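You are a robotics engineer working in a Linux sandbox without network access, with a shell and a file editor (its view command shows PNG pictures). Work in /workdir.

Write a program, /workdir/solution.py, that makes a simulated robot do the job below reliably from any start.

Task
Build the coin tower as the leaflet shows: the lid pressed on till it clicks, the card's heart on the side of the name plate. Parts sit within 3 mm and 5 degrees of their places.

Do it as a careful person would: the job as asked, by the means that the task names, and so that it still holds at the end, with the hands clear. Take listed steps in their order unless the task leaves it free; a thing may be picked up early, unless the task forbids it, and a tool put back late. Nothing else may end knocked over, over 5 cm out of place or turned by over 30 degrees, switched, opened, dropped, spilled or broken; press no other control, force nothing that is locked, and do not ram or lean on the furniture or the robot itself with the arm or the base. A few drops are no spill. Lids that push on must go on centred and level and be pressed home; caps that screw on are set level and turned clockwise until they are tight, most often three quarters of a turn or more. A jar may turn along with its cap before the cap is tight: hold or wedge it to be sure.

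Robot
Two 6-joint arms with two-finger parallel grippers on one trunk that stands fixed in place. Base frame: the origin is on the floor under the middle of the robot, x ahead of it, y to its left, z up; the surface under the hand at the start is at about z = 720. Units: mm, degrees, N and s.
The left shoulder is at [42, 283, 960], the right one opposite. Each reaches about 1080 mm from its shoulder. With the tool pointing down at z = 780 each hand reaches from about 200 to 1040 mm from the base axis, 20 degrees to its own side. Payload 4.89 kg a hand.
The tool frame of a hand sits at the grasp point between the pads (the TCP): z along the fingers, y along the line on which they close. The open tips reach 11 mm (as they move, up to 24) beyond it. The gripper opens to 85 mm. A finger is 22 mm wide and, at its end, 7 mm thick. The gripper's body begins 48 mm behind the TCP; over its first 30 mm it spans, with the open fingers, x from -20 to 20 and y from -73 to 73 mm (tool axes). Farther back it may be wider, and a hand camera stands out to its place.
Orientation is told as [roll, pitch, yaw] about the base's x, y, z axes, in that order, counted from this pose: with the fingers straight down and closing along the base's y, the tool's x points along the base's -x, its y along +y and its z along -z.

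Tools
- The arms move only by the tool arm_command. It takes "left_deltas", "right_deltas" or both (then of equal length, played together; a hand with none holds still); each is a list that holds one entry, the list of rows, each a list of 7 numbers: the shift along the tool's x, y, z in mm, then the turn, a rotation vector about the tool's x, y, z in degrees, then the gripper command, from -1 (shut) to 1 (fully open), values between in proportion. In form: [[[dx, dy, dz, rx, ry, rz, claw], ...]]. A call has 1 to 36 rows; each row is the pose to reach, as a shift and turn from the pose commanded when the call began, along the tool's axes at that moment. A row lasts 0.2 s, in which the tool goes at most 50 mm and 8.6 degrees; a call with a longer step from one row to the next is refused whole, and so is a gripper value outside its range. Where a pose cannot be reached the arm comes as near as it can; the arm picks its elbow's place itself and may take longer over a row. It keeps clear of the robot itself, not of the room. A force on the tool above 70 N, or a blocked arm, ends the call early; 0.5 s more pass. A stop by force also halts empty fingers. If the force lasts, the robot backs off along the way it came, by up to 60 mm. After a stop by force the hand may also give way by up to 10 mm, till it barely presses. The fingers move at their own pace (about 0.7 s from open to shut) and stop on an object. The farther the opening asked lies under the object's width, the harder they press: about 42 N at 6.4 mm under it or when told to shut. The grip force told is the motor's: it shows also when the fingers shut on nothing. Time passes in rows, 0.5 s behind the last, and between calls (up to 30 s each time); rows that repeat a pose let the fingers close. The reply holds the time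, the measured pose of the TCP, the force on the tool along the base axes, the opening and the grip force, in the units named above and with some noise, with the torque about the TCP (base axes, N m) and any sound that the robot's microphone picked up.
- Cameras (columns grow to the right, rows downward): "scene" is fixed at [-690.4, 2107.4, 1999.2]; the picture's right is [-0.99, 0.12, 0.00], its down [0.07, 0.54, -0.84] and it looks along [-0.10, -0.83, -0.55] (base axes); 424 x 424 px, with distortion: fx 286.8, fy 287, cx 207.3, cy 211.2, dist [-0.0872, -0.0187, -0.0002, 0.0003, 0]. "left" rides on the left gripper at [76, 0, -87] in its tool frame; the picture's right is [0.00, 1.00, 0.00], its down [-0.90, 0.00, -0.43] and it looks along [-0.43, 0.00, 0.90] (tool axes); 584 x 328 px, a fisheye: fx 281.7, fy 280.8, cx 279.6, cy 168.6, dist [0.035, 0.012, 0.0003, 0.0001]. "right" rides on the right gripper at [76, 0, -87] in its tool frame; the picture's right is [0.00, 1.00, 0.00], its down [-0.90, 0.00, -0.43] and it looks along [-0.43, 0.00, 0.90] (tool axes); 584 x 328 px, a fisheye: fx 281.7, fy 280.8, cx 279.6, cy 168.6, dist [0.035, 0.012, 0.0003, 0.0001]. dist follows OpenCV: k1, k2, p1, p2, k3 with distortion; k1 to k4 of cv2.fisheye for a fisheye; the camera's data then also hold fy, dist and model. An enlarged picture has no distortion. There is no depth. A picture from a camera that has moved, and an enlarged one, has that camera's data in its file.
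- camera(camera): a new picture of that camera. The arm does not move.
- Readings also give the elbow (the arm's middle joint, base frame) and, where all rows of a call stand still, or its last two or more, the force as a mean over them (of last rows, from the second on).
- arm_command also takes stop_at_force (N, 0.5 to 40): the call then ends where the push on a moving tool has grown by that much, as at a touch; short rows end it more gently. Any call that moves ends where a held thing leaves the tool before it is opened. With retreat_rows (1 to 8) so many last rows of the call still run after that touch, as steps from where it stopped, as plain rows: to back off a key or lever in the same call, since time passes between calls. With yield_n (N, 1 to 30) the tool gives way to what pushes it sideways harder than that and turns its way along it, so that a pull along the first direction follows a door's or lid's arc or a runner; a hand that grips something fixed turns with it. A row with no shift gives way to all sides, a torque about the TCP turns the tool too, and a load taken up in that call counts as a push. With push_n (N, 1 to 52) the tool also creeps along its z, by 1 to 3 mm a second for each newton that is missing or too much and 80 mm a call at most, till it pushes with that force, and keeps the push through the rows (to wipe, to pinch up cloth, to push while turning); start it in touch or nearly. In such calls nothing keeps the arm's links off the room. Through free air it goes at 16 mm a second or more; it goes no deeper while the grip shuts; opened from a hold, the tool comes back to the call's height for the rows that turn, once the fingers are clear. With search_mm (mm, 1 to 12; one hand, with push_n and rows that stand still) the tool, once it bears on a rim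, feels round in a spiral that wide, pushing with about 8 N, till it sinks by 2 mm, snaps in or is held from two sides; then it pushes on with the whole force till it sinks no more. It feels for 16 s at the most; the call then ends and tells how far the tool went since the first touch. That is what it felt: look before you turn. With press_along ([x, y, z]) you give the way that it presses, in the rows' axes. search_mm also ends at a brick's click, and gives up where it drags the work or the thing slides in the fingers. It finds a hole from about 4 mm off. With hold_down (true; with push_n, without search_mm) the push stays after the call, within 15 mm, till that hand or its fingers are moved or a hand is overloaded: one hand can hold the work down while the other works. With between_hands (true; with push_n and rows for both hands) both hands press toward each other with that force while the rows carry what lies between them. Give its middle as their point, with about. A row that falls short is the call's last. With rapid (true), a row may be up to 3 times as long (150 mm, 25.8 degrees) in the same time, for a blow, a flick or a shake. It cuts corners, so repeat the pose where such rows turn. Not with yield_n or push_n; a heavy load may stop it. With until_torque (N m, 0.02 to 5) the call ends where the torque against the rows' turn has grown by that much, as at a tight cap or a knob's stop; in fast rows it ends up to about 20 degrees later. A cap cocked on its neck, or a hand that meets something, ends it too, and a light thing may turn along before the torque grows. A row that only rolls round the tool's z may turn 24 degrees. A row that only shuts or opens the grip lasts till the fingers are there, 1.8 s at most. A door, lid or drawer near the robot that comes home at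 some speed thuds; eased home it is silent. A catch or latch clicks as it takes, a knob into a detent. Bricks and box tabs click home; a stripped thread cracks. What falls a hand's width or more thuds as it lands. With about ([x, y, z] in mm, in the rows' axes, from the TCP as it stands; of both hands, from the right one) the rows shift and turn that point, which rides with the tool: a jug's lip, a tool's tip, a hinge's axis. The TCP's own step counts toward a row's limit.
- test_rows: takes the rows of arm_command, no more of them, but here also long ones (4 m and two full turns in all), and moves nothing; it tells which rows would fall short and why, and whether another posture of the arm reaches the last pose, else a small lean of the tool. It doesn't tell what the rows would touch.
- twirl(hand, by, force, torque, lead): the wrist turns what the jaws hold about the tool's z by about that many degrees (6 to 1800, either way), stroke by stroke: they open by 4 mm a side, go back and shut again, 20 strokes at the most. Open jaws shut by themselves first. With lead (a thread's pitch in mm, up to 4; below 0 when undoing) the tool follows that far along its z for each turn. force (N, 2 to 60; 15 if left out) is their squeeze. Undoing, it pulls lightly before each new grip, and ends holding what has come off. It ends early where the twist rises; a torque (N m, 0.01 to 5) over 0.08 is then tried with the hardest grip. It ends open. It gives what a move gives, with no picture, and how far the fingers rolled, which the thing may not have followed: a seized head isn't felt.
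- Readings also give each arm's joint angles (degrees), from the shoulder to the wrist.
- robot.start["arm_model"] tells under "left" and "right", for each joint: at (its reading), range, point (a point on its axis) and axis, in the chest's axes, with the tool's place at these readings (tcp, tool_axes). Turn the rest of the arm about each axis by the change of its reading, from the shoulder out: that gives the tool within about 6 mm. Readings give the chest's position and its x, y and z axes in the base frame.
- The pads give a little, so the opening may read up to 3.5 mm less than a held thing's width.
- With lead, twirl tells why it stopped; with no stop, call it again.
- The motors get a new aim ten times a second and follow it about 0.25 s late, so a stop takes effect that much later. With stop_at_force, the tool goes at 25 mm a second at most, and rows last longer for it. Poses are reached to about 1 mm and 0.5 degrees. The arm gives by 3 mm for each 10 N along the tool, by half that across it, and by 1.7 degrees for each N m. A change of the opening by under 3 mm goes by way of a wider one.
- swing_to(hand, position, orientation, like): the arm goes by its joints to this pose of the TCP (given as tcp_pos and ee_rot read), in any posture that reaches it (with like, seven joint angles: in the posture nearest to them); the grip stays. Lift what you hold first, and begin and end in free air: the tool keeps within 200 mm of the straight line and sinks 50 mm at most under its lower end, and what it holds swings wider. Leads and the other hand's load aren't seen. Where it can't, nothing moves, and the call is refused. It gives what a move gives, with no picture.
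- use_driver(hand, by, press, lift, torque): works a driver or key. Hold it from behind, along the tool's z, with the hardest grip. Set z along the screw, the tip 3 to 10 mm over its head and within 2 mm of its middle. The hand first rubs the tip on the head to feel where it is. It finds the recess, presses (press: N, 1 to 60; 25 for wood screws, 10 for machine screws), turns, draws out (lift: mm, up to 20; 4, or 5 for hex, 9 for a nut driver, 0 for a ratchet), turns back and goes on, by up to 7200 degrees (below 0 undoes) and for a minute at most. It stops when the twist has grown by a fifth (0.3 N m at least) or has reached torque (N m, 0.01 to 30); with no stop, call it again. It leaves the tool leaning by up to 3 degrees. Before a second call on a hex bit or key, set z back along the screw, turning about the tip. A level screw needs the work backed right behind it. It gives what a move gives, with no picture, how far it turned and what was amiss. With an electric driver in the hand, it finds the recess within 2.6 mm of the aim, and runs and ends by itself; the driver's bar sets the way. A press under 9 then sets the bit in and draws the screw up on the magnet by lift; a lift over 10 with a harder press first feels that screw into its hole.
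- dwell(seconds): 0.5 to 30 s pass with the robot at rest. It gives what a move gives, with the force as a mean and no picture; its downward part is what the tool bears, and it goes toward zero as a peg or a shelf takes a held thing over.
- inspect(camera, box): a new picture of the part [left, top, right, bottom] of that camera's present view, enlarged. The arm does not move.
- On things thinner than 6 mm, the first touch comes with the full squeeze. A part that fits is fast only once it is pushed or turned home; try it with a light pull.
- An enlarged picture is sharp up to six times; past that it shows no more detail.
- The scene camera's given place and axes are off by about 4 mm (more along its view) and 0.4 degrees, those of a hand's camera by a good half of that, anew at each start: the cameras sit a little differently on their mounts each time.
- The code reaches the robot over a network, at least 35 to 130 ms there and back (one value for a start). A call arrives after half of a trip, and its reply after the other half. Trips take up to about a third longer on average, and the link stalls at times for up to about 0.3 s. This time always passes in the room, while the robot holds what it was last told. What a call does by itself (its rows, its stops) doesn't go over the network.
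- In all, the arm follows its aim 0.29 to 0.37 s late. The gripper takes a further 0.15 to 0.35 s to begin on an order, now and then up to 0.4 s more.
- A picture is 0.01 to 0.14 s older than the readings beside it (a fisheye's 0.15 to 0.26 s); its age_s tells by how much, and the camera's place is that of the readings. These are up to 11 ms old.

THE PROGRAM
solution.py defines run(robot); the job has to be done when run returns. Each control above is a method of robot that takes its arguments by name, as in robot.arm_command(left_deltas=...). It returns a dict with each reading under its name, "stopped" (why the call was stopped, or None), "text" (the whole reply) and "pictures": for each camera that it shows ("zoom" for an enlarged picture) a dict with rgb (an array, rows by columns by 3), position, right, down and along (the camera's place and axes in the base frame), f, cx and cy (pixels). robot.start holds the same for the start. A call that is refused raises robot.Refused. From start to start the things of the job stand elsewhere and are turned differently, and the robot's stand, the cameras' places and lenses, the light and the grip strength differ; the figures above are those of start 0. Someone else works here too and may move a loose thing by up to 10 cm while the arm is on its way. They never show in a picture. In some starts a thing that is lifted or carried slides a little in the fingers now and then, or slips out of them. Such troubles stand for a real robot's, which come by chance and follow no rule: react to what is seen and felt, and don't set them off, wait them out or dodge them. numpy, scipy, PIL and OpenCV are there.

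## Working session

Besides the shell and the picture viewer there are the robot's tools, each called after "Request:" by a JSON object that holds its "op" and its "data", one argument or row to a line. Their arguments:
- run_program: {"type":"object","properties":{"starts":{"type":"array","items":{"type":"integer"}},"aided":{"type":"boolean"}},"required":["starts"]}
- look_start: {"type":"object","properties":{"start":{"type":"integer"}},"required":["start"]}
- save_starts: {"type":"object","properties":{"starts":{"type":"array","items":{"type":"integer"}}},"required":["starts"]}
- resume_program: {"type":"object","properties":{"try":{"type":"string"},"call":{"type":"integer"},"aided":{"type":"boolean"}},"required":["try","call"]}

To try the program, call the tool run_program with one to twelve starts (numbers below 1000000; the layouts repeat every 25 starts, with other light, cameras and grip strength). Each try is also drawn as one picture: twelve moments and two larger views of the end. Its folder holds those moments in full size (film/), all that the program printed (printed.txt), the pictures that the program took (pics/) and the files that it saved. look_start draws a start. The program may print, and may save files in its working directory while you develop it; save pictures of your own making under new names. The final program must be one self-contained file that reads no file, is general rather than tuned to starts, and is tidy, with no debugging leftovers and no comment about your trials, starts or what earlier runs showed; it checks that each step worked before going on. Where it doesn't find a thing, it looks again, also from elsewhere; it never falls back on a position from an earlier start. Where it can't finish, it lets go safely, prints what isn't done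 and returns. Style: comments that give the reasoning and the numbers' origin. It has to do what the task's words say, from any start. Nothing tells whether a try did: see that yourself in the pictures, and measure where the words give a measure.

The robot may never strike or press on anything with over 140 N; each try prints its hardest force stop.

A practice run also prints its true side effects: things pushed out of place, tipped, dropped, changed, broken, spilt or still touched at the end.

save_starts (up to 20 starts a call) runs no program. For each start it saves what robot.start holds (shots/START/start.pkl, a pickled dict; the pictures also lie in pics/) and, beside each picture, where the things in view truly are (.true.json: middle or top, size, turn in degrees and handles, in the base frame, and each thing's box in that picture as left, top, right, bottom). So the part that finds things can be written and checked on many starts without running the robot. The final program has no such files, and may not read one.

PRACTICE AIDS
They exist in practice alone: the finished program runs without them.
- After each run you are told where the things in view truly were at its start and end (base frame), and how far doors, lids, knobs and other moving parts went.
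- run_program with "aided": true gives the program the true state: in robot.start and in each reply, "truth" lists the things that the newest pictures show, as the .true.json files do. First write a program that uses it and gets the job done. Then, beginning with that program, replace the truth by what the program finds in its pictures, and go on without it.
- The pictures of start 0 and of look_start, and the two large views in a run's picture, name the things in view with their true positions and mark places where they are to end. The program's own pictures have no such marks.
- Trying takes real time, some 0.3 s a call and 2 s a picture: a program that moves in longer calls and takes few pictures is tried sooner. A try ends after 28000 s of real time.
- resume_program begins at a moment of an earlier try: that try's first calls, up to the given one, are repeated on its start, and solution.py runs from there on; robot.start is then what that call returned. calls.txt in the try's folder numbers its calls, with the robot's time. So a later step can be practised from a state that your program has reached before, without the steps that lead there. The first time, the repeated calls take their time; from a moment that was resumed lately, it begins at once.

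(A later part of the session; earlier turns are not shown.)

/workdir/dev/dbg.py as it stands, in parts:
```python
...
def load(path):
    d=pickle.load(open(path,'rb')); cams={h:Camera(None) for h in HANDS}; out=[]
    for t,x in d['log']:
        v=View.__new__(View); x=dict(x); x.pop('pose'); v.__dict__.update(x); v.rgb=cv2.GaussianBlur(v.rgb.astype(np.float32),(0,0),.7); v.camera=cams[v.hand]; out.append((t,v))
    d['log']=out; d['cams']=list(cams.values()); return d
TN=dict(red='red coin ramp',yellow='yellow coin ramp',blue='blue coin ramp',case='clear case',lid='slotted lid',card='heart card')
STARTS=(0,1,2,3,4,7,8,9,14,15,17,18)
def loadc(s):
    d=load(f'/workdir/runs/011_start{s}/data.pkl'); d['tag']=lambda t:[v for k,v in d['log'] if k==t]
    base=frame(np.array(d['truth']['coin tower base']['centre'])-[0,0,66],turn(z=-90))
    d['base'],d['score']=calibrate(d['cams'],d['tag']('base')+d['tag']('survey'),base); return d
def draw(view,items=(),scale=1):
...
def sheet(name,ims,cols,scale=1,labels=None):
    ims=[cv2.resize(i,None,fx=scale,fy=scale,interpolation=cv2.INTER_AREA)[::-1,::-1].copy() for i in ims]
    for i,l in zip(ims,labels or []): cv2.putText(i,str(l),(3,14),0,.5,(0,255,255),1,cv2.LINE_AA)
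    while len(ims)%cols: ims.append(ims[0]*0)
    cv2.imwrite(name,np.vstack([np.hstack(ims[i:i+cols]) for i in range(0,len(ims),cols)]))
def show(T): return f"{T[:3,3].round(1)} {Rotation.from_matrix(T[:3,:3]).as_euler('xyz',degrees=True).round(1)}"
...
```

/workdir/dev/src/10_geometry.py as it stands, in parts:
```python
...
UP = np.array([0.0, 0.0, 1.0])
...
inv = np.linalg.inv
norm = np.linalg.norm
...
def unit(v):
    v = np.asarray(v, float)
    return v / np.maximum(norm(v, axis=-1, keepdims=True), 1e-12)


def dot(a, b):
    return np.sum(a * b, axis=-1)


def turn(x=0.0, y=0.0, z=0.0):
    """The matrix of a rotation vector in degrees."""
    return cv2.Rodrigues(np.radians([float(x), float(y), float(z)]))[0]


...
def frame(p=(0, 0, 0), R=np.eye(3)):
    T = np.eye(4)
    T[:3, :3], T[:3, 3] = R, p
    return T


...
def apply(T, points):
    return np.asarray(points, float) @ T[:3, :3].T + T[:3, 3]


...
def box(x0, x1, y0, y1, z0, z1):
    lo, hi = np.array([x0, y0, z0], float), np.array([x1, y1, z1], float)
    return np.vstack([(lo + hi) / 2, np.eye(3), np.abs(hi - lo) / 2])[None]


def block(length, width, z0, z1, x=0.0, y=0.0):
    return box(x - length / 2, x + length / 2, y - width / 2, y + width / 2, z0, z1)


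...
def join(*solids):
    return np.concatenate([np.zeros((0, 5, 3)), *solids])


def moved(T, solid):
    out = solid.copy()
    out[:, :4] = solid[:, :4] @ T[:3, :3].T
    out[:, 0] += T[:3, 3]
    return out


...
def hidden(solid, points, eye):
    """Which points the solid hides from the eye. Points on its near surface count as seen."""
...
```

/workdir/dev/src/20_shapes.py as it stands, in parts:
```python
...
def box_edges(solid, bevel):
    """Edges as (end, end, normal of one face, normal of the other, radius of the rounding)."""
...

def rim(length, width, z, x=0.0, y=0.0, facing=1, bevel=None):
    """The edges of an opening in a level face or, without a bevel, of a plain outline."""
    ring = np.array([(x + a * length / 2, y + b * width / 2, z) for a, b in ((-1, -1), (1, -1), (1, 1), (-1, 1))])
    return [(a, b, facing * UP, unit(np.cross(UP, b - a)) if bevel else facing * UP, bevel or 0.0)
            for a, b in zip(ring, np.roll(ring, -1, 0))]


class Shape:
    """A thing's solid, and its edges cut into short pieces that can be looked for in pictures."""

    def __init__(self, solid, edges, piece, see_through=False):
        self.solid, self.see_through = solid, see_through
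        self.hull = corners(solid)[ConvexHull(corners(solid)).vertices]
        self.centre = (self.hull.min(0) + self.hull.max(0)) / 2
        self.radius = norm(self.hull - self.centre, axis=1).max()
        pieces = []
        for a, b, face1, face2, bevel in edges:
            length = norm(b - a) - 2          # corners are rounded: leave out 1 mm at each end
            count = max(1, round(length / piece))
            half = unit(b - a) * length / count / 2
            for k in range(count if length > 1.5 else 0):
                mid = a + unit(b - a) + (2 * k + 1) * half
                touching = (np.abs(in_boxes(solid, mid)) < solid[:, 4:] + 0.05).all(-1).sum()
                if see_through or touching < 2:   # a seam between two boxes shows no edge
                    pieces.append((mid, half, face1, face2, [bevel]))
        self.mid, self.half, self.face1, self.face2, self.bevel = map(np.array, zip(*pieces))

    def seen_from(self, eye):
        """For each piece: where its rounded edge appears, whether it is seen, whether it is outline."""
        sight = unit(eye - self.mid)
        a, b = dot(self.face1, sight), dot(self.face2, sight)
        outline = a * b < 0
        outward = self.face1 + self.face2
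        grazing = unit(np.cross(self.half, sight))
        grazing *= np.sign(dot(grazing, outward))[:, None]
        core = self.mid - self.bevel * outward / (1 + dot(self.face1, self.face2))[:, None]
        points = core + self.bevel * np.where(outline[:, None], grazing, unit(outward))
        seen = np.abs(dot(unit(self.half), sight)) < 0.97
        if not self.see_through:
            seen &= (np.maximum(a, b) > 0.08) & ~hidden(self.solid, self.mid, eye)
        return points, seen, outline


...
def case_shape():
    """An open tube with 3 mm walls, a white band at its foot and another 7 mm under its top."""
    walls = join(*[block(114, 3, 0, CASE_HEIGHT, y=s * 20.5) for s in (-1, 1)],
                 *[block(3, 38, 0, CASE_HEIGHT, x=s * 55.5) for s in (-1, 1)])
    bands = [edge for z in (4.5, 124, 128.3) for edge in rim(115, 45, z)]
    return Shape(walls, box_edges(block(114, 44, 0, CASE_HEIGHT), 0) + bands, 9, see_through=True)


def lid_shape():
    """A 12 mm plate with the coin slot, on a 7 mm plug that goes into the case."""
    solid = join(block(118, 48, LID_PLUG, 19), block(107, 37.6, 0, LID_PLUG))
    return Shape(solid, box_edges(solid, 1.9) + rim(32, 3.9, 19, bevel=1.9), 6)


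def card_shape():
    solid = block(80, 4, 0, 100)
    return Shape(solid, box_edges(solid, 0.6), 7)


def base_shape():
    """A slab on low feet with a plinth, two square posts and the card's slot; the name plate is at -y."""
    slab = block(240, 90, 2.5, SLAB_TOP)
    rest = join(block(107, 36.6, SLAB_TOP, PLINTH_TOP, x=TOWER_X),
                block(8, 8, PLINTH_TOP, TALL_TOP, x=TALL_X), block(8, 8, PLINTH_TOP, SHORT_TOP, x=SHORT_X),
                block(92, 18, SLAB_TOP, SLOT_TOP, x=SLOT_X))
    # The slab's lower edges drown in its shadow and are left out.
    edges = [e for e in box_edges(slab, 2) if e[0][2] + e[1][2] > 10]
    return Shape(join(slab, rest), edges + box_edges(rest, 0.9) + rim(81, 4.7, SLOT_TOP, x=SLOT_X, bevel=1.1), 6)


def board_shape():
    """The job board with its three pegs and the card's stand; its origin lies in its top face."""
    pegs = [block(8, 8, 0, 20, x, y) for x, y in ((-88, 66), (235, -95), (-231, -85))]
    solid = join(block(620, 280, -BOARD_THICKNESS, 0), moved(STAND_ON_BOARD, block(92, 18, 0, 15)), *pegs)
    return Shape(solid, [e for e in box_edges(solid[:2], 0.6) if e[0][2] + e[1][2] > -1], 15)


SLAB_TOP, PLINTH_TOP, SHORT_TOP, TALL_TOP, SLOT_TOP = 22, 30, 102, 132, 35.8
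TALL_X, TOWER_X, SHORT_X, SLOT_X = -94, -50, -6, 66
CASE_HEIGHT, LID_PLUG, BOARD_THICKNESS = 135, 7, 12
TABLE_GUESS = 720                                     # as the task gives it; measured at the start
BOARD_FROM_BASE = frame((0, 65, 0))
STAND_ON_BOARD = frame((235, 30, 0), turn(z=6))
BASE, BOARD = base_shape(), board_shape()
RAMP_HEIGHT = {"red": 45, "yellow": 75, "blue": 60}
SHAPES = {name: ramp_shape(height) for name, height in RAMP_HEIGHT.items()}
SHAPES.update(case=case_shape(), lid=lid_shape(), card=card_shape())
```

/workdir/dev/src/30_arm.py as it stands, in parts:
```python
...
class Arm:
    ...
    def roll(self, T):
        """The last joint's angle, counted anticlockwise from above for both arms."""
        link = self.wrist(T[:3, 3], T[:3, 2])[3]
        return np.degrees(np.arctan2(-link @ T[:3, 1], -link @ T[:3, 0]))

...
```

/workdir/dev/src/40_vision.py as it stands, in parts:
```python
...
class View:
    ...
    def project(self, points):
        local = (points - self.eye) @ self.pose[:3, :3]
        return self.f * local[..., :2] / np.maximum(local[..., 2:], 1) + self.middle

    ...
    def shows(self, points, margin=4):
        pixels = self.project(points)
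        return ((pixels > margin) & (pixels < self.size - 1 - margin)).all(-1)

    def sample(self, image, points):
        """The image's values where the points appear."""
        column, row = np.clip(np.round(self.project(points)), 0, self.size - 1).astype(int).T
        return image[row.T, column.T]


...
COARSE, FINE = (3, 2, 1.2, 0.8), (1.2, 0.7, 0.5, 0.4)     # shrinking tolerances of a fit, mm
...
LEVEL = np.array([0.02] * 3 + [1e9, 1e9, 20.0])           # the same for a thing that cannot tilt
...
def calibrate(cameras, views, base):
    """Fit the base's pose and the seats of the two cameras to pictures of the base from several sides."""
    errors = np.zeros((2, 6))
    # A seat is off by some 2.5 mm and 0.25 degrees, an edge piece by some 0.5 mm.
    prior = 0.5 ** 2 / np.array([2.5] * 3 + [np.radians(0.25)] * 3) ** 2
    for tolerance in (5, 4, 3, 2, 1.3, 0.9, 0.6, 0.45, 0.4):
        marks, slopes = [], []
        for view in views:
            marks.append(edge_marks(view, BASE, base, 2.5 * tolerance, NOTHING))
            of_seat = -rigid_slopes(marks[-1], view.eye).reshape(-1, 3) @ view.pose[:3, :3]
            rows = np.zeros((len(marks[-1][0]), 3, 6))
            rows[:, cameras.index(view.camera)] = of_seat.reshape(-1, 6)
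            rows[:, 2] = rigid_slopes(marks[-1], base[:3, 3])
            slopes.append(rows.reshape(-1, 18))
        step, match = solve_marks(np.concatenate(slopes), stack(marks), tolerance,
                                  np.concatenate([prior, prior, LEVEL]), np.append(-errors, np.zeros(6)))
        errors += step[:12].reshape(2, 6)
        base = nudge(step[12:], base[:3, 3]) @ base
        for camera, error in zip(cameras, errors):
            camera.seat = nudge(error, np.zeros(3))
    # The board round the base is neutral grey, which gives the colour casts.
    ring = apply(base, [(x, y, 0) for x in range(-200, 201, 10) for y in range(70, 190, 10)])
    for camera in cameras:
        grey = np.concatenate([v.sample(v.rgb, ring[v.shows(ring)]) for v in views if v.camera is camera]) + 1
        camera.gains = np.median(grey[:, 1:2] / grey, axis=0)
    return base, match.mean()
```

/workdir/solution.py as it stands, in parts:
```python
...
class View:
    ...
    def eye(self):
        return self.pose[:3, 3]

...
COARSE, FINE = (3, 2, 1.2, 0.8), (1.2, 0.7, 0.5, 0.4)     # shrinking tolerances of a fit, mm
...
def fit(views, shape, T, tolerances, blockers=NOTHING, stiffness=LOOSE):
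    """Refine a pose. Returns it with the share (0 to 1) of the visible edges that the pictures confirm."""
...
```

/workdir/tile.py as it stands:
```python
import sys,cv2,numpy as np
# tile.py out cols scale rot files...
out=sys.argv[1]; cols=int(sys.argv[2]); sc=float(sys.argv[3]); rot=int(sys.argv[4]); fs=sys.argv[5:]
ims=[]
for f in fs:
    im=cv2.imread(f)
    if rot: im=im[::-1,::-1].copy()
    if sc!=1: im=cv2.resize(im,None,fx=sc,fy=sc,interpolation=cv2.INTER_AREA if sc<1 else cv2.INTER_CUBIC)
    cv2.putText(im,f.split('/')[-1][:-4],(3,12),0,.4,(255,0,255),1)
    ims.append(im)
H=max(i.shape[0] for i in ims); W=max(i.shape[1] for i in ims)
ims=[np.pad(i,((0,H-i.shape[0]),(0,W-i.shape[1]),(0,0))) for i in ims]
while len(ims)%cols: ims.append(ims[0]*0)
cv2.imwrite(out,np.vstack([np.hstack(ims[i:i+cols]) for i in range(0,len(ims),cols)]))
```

```bash
cd /workdir && python3 - <<'E'
p='/workdir/dev/src/20_shapes.py'; s=open(p).read()
a=s.index('def rim('); b=s.index('class Shape')
s=s[:a]+'''def ring(length, width, z, x=0.0):
    """The sides of a level rectangle as (end, end, outward direction)."""
    ends = np.array([(x + a * length / 2, b * width / 2, z) for a, b in ((-1, -1), (1, -1), (1, 1), (-1, 1))])
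    return [(a, b, unit(np.cross(b - a, UP))) for a, b in zip(ends, np.roll(ends, -1, 0))]


def rim(length, width, z, bevel, x=0.0, facing=1):
    """The edges of an opening in a level face."""
    return [(a, b, facing * UP, -outward, bevel) for a, b, outward in ring(length, width, z, x)]


'''+s[b:]
s=s.replace("def __init__(self, solid, edges, piece, see_through=False):\n        self.solid, self.see_through = solid, see_through","def __init__(self, solid, edges, piece):\n        self.solid = solid")
s=s.replace("if see_through or touching < 2:   #","if touching < 2:              #")
s=s.replace('''        seen = np.abs(dot(unit(self.half), sight)) < 0.97
        if not self.see_through:
            seen &= (np.maximum(a, b) > 0.08) & ~hidden(self.solid, self.mid, eye)
        return points, seen, outline''','''        seen = (np.abs(dot(unit(self.half), sight)) < 0.97) & (np.maximum(a, b) > 0.08)
        return points, seen & ~hidden(self.solid, self.mid, eye), outline''')
s=s.replace('''    bands = [edge for z in (4.5, 124, 128.3) for edge in rim(115, 45, z)]
    return Shape(walls, box_edges(block(114, 44, 0, CASE_HEIGHT), 0) + bands, 9, see_through=True)''','''    bands = [(a, b, outward, outward, 0) for z in (4.5, 124, BAND_TOP) for a, b, outward in ring(115, 45, z)]
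    return Shape(walls, box_edges(block(114, 44, 0, CASE_HEIGHT), 0) + bands, 9)''')
s=s.replace("CASE_HEIGHT, LID_PLUG, BOARD_THICKNESS = 135, 7, 12","CASE_HEIGHT, BAND_TOP, LID_PLUG, BOARD_THICKNESS = 135, 128.3, 7, 12")
open(p,'w').write(s)
E
cat > dev/t3.py <<'E'
from dbg import *
sh=SHAPES['case']; gt=pickle.load(open('dev/case_gt.pkl','rb')); ims=[]
def collar(views,T):
    pts=np.concatenate([np.linspace(a,b,int(norm(b-a)))[4:-4] for a,b,_ in ring(111,41,0)])
    D=[]
    for v in views:
        tint=np.log((v.rgb[...,2]+v.rgb[...,1]+9)/(v.rgb[...,0]+9))
        ins,out=(apply(T,pts+UP*z) for z in (132,140))
        ok=v.shows(out)
        D+=list((v.sample(tint,ins)-v.sample(tint,out))[ok])
    return np.clip(D,-.1,.1).mean()
for s in STARTS:
    d=loadc(s); V=d['tag'](TN['case']); T=gt[s]
    flip=frame((0,0,128.4),turn(x=180))
    a,b=fit(V,sh,T,FINE),fit(V,sh,T@flip,FINE)
    rnd=np.mean([fit(V,sh,frame((dx,dy,0))@T,FINE)[1] for dx,dy in ((15,13),(-14,12),(13,-16),(-12,-15))])
    print(s,show(a[0]),f'{a[1]:.2f} d{a[1]-b[1]:.3f} rnd {rnd:.2f} collar {collar(V,a[0]):.3f} {collar(V,a[0]@flip):.3f}',f"survey {collar(d['tag']('survey'),a[0]):.3f} {collar(d['tag']('survey'),a[0]@flip):.3f}")
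    if s in (14,18): ims+=[draw(v,[(sh,a[0])],1.4) for v in V]
sheet('pics/a.png',ims,2)
E
python3 dev/t3.py
```

```text
0 [503.1 167.3 732. ] [ -0.    0.3 -91.9] 0.65 d0.055 rnd 0.15 collar 0.062 -0.017 survey 0.040 0.002
1 [608.  330.6 742.5] [  90.4    0.1 -169.9] 0.72 d0.075 rnd 0.24 collar 0.068 0.018 survey 0.030 0.025
2 [ 789.9 -104.9  734. ] [-0.4  0.4 72.4] 0.58 d0.019 rnd 0.19 collar 0.047 -0.001 survey 0.033 -0.002
3 [728.5 382.9 732.8] [ -0.2  -0.1 127. ] 0.66 d0.119 rnd 0.27 collar 0.016 -0.006 survey 0.032 0.002
4 [636.9 314.9 742.4] [  90.5   -0.  -178.5] 0.66 d0.051 rnd 0.25 collar 0.068 0.006 survey 0.042 0.014
7 [782.6  76.8 732.1] [  0.1   0.1 -37.3] 0.56 d0.091 rnd 0.22 collar 0.051 -0.007 survey 0.053 -0.005
8 [715.4 131.5 731.9] [-0.   0.1 68.8] 0.57 d0.021 rnd 0.13 collar 0.059 -0.008 survey 0.063 0.002
9 [548.3 270.9 738.3] [  89.3    0.3 -169.5] 0.52 d0.125 rnd 0.20 collar 0.055 -0.003 survey 0.051 0.001
14 [526.7 -20.5 742.8] [  90.7   -0.5 -121. ] 0.41 d-0.021 rnd 0.19 collar 0.092 -0.004 survey 0.094 0.009
15 [332.2 210.5 743.1] [90.2  0.1 91.2] 0.48 d0.043 rnd 0.18 collar 0.097 0.002 survey 0.090 0.003
17 [593.9 274.4 740.7] [ 89.5  -0.1 -78.1] 0.47 d0.046 rnd 0.15 collar 0.088 0.010 survey 0.088 0.009
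18 [476.   97.4 742.3] [  90.2    0.  -113.2] 0.46 d-0.069 rnd 0.19 collar 0.092 0.015 survey 0.086 0.026
```

View /workdir/pics/a.png

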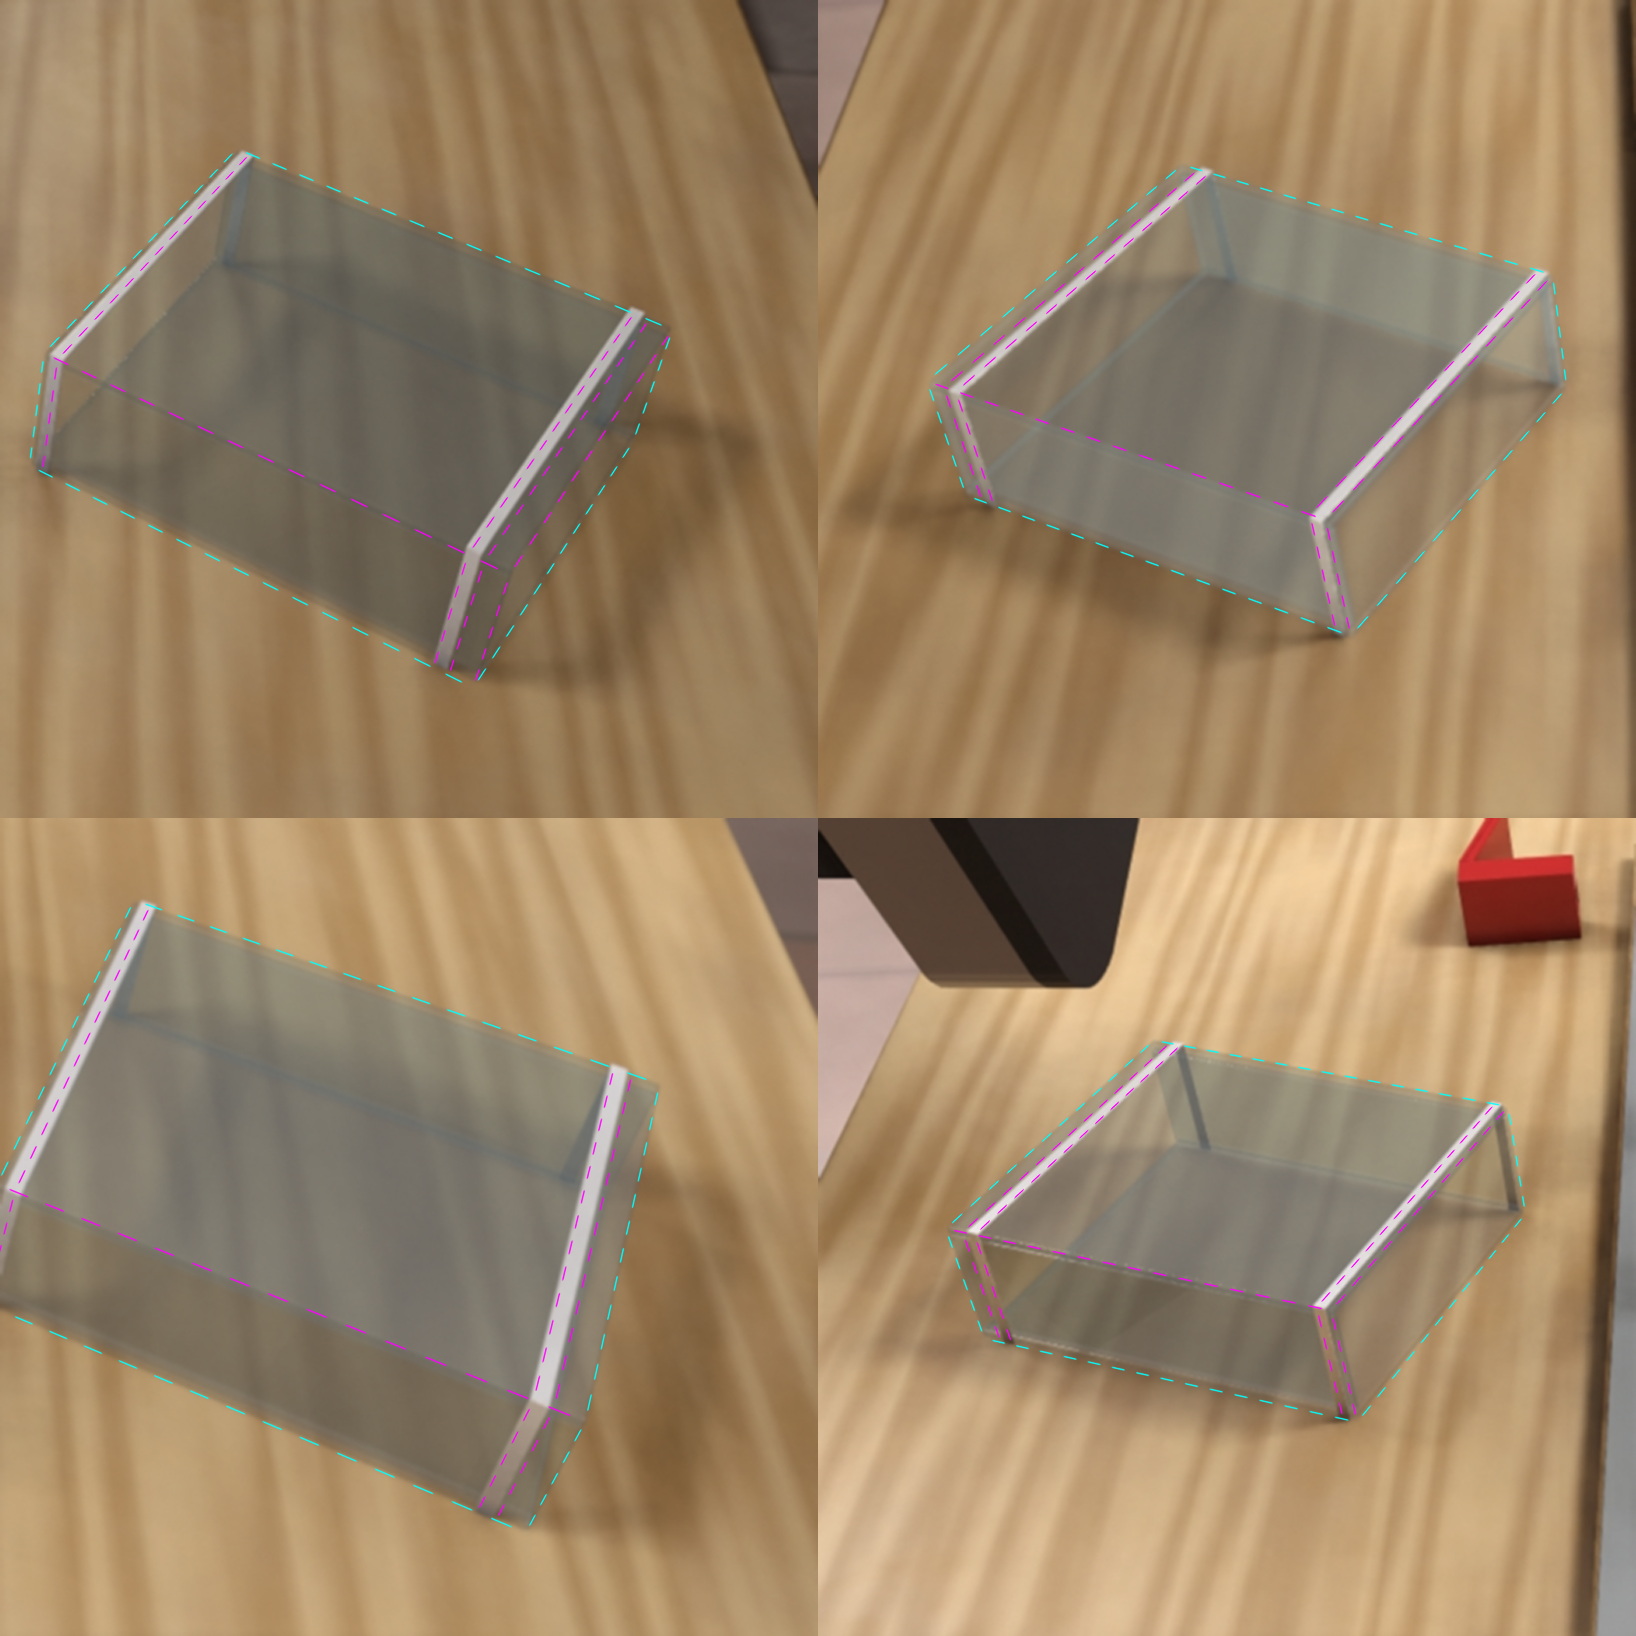

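```bash
cd /workdir && cat > dev/t3.py <<'E'
from dbg import *
gt=pickle.load(open('dev/case_gt.pkl','rb')); D={s:loadc(s)['tag'](TN['case']) for s in STARTS}
walls=SHAPES['case'].solid
def mk(p):
    bands=[(a,b,o,o,0) for z in p[:4] for a,b,o in ring(114+p[4],44+p[4],z)]
    return Shape(walls,box_edges(block(114+p[5],44+p[6],0,135),0)+bands,9)
def sc(p,upd=False):
    sh=mk(p); r={s:fit(V,sh,gt[s],(1.2,.7,.4) if upd else (.5,.4)) for s,V in D.items()}
    if upd: gt.update({s:x[0] for s,x in r.items()})
    return np.array([x[1] for x in r.values()])
p=np.array([1.5,5.5,123,127,1,0,0.]); sc(p,1)
for it in range(2):
  for k in range(5):
    ds=(-.8,-.4,0,.4,.8); v=[sc(p+np.eye(7)[k]*d).mean() for d in ds]; p[k]+=ds[int(np.argmax(v))]; print(k,np.array(v)*100,p)
  print(sc(p,1))
for s in gt: print(s,show(gt[s]))
pickle.dump(gt,open('dev/case_gt.pkl','wb'))
E
python3 dev/t3.py
```

```text
0 [59.78 60.45 61.68 61.52 59.58] [  1.5   5.5 123.  127.    1.    0.    0. ]
1 [57.8  59.35 61.68 62.37 60.88] [  1.5   5.9 123.  127.    1.    0.    0. ]
2 [59.68 61.77 62.37 61.11 59.44] [  1.5   5.9 123.  127.    1.    0.    0. ]
3 [58.76 60.88 62.37 62.19 60.91] [  1.5   5.9 123.  127.    1.    0.    0. ]
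4 [62.14 62.77 62.37 61.36 60.61] [  1.5   5.9 123.  127.    0.6   0.    0. ]
[0.68 0.71 0.52 0.61 0.67 0.59 0.61 0.49 0.65 0.44 0.7  0.76]
0 [59.86 60.05 62.02 62.86 61.6 ] [  1.9   5.9 123.  127.    0.6   0.    0. ]
1 [58.74 61.21 62.86 62.24 60.19] [  1.9   5.9 123.  127.    0.6   0.    0. ]
2 [60.09 62.11 62.86 61.84 60.29] [  1.9   5.9 123.  127.    0.6   0.    0. ]
3 [59.51 61.31 62.86 62.95 62.16] [  1.9   5.9 123.  127.4   0.6   0.    0. ]
4 [59.05 62.68 62.95 62.32 61.18] [  1.9   5.9 123.  127.4   0.6   0.    0. ]
[0.67 0.72 0.53 0.63 0.69 0.62 0.62 0.49 0.66 0.41 0.71 0.77]
0 [503.1 166.7 732.3] [ -0.   -0.  -91.9]
1 [608.1 329.3 742.7] [  90.1    0.1 -169.9]
2 [ 790.3 -105.   734. ] [-0.6  0.1 72.3]
3 [728.6 382.3 733.1] [ -0.    0.1 126.9]
4 [636.5 313.4 742.4] [  90.1    0.1 -178.6]
7 [782.4  76.2 732.5] [ -0.2   0.1 -37. ]
8 [715.4 131.9 732.4] [ 0.1  0.  68.7]
9 [548.6 270.9 742.3] [  91.     0.4 -169.3]
14 [527.  -20.5 742. ] [  90.    -0.3 -120.7]
15 [332.  210.5 742.8] [90.   0.1 91.2]
17 [593.4 274.3 741.5] [ 90.1  -0.2 -78.1]
18 [476.   97.5 742.3] [  90.2    0.  -113.2]
```

```bash
cd /workdir && python3 - <<'E'
p='/workdir/dev/src/20_shapes.py'; s=open(p).read()
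s=s.replace("for z in (4.5, 124, BAND_TOP) for a, b, outward in ring(115, 45, z)]","for z in BAND_EDGES for a, b, outward in ring(114.6, 44.6, z)]")
s=s.replace("CASE_HEIGHT, BAND_TOP, LID_PLUG, BOARD_THICKNESS = 135, 128.3, 7, 12","CASE_HEIGHT, BAND_EDGES, LID_PLUG, BOARD_THICKNESS = 135, (2, 6, 123, 127), 7, 12")
s=s.replace("another 7 mm under its top","another 8 mm under its top")
s=s.replace('''

SLAB_TOP, PLINTH_TOP''','''

def leaflet_shape():
    """An A3 sheet that leans back by 27 degrees over its foot plate; its origin is under its lower edge."""
    sheet = moved(frame(R=turn(x=-27)), box(-210, 210, 0, 2, 0, 297))
    return Shape(join(sheet, box(-210, 210, 10, 193, 0, 3)), box_edges(sheet, 0), 15)


SLAB_TOP, PLINTH_TOP''',1)
s=s.replace("BASE, BOARD = base_shape(), board_shape()\n","")
s=s.replace("SHAPES.update(case=case_shape(), lid=lid_shape(), card=card_shape())","SHAPES.update(case=case_shape(), lid=lid_shape(), card=card_shape(),\n              base=base_shape(), board=board_shape(), leaflet=leaflet_shape())")
open(p,'w').write(s)
p='/workdir/dev/src/40_vision.py'; s=open(p).read()
s=s.replace('view, BASE, base','view, SHAPES["base"], base')
open(p,'w').write(s)
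E
cat > dev/t3.py <<'E'
from dbg import *
sh=SHAPES['leaflet']; ims=[]
for s in STARTS:
    d=loadc(s); V=d['tag']('survey'); n=[k for k in d['truth'] if 'leafl' in k]
    B,sb=fit(V,SHAPES['board'],d['base']@BOARD_FROM_BASE,COARSE,stiffness=LEVEL)
    C,scd=fit(V,SHAPES['card'],B@STAND_ON_BOARD@frame((0,0,3)),COARSE,moved(B,SHAPES['board'].solid))
    print(s,'board',show(inv(d['base'])@B),round(sb,2),'card',show(inv(B@STAND_ON_BOARD)@C),round(scd,2))
    if not n: continue
    tr=d['truth'][n[0]]
    best=max([fit(V,sh,frame((*tr['centre'][:2],720),turn(z=y))@frame((0,-96,0)),(8,5,3,2,1.2)) for y in range(-98,-81,4)],key=lambda r:r[1])
    print('   ',{k:v for k,v in tr.items() if k not in('box','name')},show(inv(d['base'])@best[0]),round(best[1],2))
    if s in (0,2): ims+=[draw(v,[(sh,best[0]),(SHAPES['board'],B),(SHAPES['card'],C)]) for v in V[1:]]
sheet('pics/a.png',ims,3)
E
python3 dev/t3.py
```

```text
0 board [ 1.2 65.6 -4.5] [-0.  0. -0.] 0.57 card [5.  5.8 3.6] [ 3.5 -2.9 -1.7] 0.53
    {'centre': [896.0, -178.0, 853.0], 'size': [420.0, 193.0, 265.0], 'yaw': -94.0, 'tilt': 0, 'foot_top_z': [720.0, 985.0]} [ 61.  245.6  -6.3] [-2.7  0.  -3.8] 0.75
1 board [-0.3 65.9 -3.9] [-0. -0. -0.] 0.7 card [ 0.6 -1.4  4.3] [-0.4 -0.1  0.1] 0.7
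    {'centre': [915.0, -6.0, 853.0], 'size': [420.0, 193.0, 265.0], 'yaw': -90.0, 'tilt': 0, 'foot_top_z': [720.0, 985.0]} [ -3.9 214.1  -6.9] [-2.7  0.1  0. ] 0.79
2 board [ 0.6 66.2 -4.2] [-0. -0.  0.] 0.55 card [-0.6 -0.4  5.3] [ 0.3  0.3 -0.1] 0.55
3 board [-0.3 65.5 -3.3] [-0.   0.  -0.1] 0.59 card [0.3 0.4 5.1] [0.5 0.1 0.2] 0.75
    {'centre': [879.0, 79.0, 853.0], 'size': [420.0, 193.0, 265.0], 'yaw': -94.0, 'tilt': 0, 'foot_top_z': [720.0, 985.0]} [  3.9 228.7  -5.6] [-2.8 -0.  -3.9] 0.74
4 board [ 0.2 66.2 -4.2] [-0.  -0.  -0.1] 0.6 card [-0.  -0.9  4. ] [-0.2 -0.1  0. ] 0.76
7 board [ 0.6 66.6 -3.4] [-0.  -0.  -0.1] 0.54 card [-0.4  0.4  0.7] [ 2.  -0.3  1.1] 0.5
8 board [ 2.  65.2 -2.3] [-0.  -0.  -0.2] 0.51 card [-0.3  0.5  4.1] [ 0.2 -0.6 -0.1] 0.69
    {'centre': [893.0, -63.0, 853.0], 'size': [420.0, 193.0, 265.0], 'yaw': -97.0, 'tilt': 0, 'foot_top_z': [720.0, 985.0]} [ -8.2 241.9  -4.9] [-3.2  0.  -7. ] 0.73
9 board [-0.2 65.9 -2.6] [-0.  -0.  -0.1] 0.57 card [ 1.  -1.1  3.9] [-0.3 -0.   0.4] 0.62
14 board [-1.2 66.5 -3.8] [-0. -0. -0.] 0.59 card [ 1.6 -1.3  4.1] [-0.   0.   0.3] 0.59
15 board [-0.2 65.4 -4.3] [-0. -0. -0.] 0.61 card [0.5 0.8 6.3] [ 1.1 -0.3  0. ] 0.63
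    {'centre': [888.0, 44.0, 853.0], 'size': [420.0, 193.0, 265.0], 'yaw': -92.0, 'tilt': 0, 'foot_top_z': [720.0, 985.0]} [-107.6  236.8   -5.6] [-3.  -0.1 -2.2] 0.77
17 board [ 1.  65.9 -2.8] [-0.   0.  -0.1] 0.6 card [-0.3 -0.1  4.2] [ 0.4 -0.4  0.4] 0.61
18 board [ 0.2 66.  -4. ] [-0.  -0.  -0.1] 0.61 card [ 0.4 -1.3  4.2] [-0.5 -0.3  0. ] 0.68
```

View /workdir/pics/a.png

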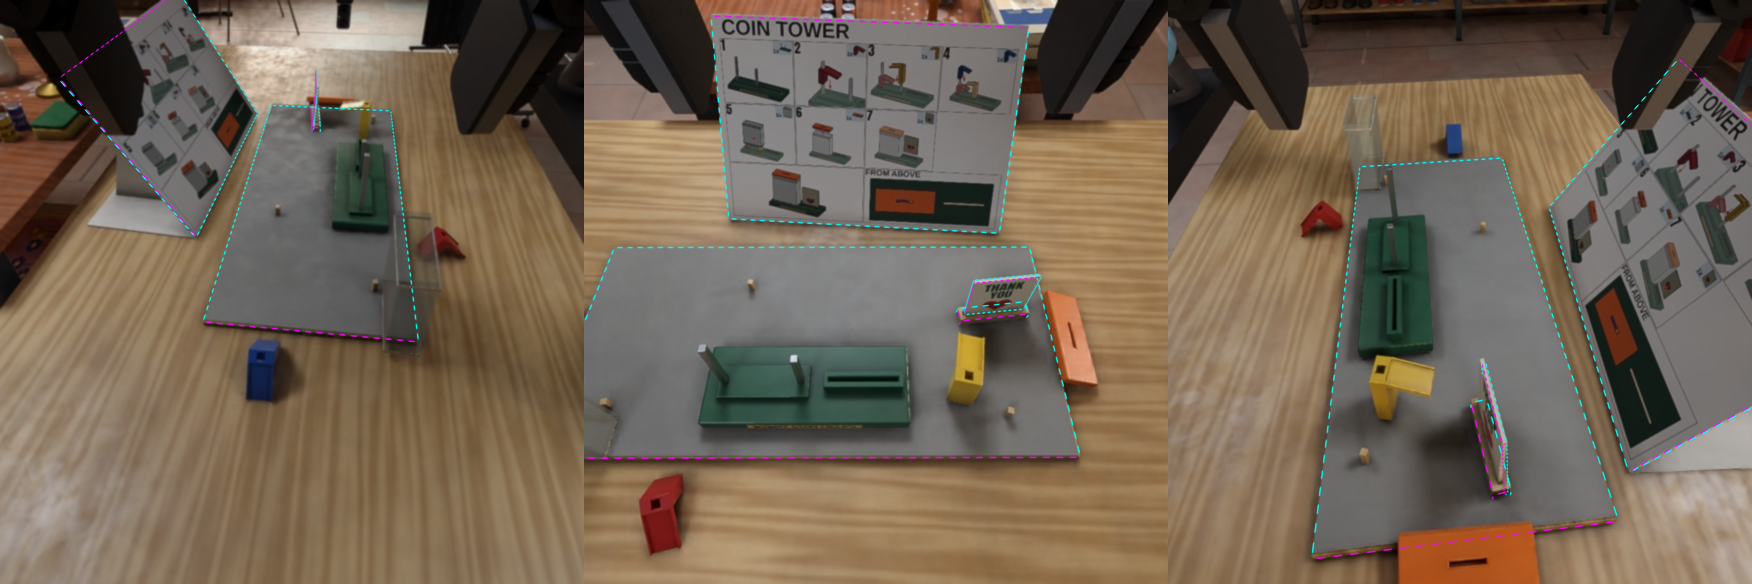

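```bash
cd /workdir && python3 - <<'E'
import pickle,json
d=pickle.load(open('runs/011_start0/data.pkl','rb'))
m=d['start']['arm_model']['left']; print(m['range'],m['point'])
for k,t in d['truth'].items(): print(k,{a:b for a,b in t.items() if a not in('box','name')})
import cv2
im=cv2.imread('start0/pics/000_scene.png'); print(im.shape)
s=d['start']['pictures']['scene']['rgb'][...,::-1]
cv2.imwrite('pics/a.png',cv2.resize(s[90:300,0:230],None,fx=4,fy=4,interpolation=cv2.INTER_CUBIC))
E
cat > dev/t3.py <<'E'
from dbg import *
ims=[]
d=loadc(1); V=d['tag']('survey'); C,sc=fit(V+d['tag'](TN['card']),SHAPES['card'],d['base']@BOARD_FROM_BASE@STAND_ON_BOARD,COARSE+FINE)
print(show(inv(d['base']@BOARD_FROM_BASE@STAND_ON_BOARD)@C),sc)
for v in (V[2],d['tag'](TN['card'])[1]):
    P=np.array([[(x,-2,z) for x in np.arange(-50,50,.25)] for z in np.arange(110,-10,-.25)])
    px=v.project(apply(C,P)).astype(np.float32); ims.append(cv2.remap(v.rgb,px,None,1)[...,::-1].astype(np.uint8))
cv2.imwrite('pics/b.png',np.hstack(ims))
E
python3 dev/t3.py; python3 tile.py pics/c.png 2 1 0 pics/a.png pics/b.png
```

```text
[[-170.0, 170.0], [-95.0, 112.0], [0.0, 0.0], [2.0, 164.0], [-66.0, 273.0], [-170.0, 170.0], [-175.0, 175.0]] [[60.0, 420.0, 0.0], [42.2, 283.2, 0.0], [42.2, 283.2, 0.0], [190.8, 395.9, 403.7], [573.0, 346.0, 331.9], [556.6, 220.1, 331.9], [655.7, 207.2, 231.9]]
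red coin ramp {'centre': [427.0, 30.0, 732.0], 'size': [60.0, 30.0, 45.0], 'yaw': -168.0, 'tilt': 32, 'foot_top_z': [697.0, 767.0]}
yellow coin ramp {'centre': [567.0, -296.0, 769.0], 'size': [60.0, 30.0, 75.0], 'yaw': -13.0, 'tilt': 0, 'foot_top_z': [732.0, 807.0]}
blue coin ramp {'centre': [669.0, 261.0, 732.0], 'size': [60.0, 30.0, 60.0], 'yaw': 90.0, 'tilt': 44, 'foot_top_z': [690.0, 774.0]}
clear case {'centre': [503.0, 166.0, 799.0], 'size': [114.0, 44.0, 135.0], 'yaw': 88.0, 'tilt': 0, 'foot_top_z': [732.0, 867.0]}
heart card {'centre': [650.0, -345.0, 782.0], 'size': [80.0, 4.0, 100.0], 'yaw': -84.0, 'tilt': 0, 'foot_top_z': [732.0, 832.0]}
slotted lid {'centre': [617.0, -438.0, 735.0], 'size': [118.0, 48.0, 19.0], 'yaw': 178.0, 'tilt': 23, 'foot_top_z': [717.0, 754.0]}
coin tower base {'centre': [555.0, -110.0, 798.0], 'size': [240.0, 90.0, 132.0], 'yaw': -90.0, 'tilt': 0, 'foot_top_z': [732.0, 864.0]}
grey job board {'centre': [620.0, -110.0, 736.0], 'size': [620.0, 280.0, 32.0], 'yaw': -90.0, 'tilt': 0, 'foot_top_z': [720.0, 752.0]}
coin tower leaflet {'centre': [896.0, -178.0, 853.0], 'size': [420.0, 193.0, 265.0], 'yaw': -94.0, 'tilt': 0, 'foot_top_z': [720.0, 985.0]}
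(424, 424, 3)
[-0.1  0.2  0.6] [0.1 0.1 0.1] 0.6189275773852125
```

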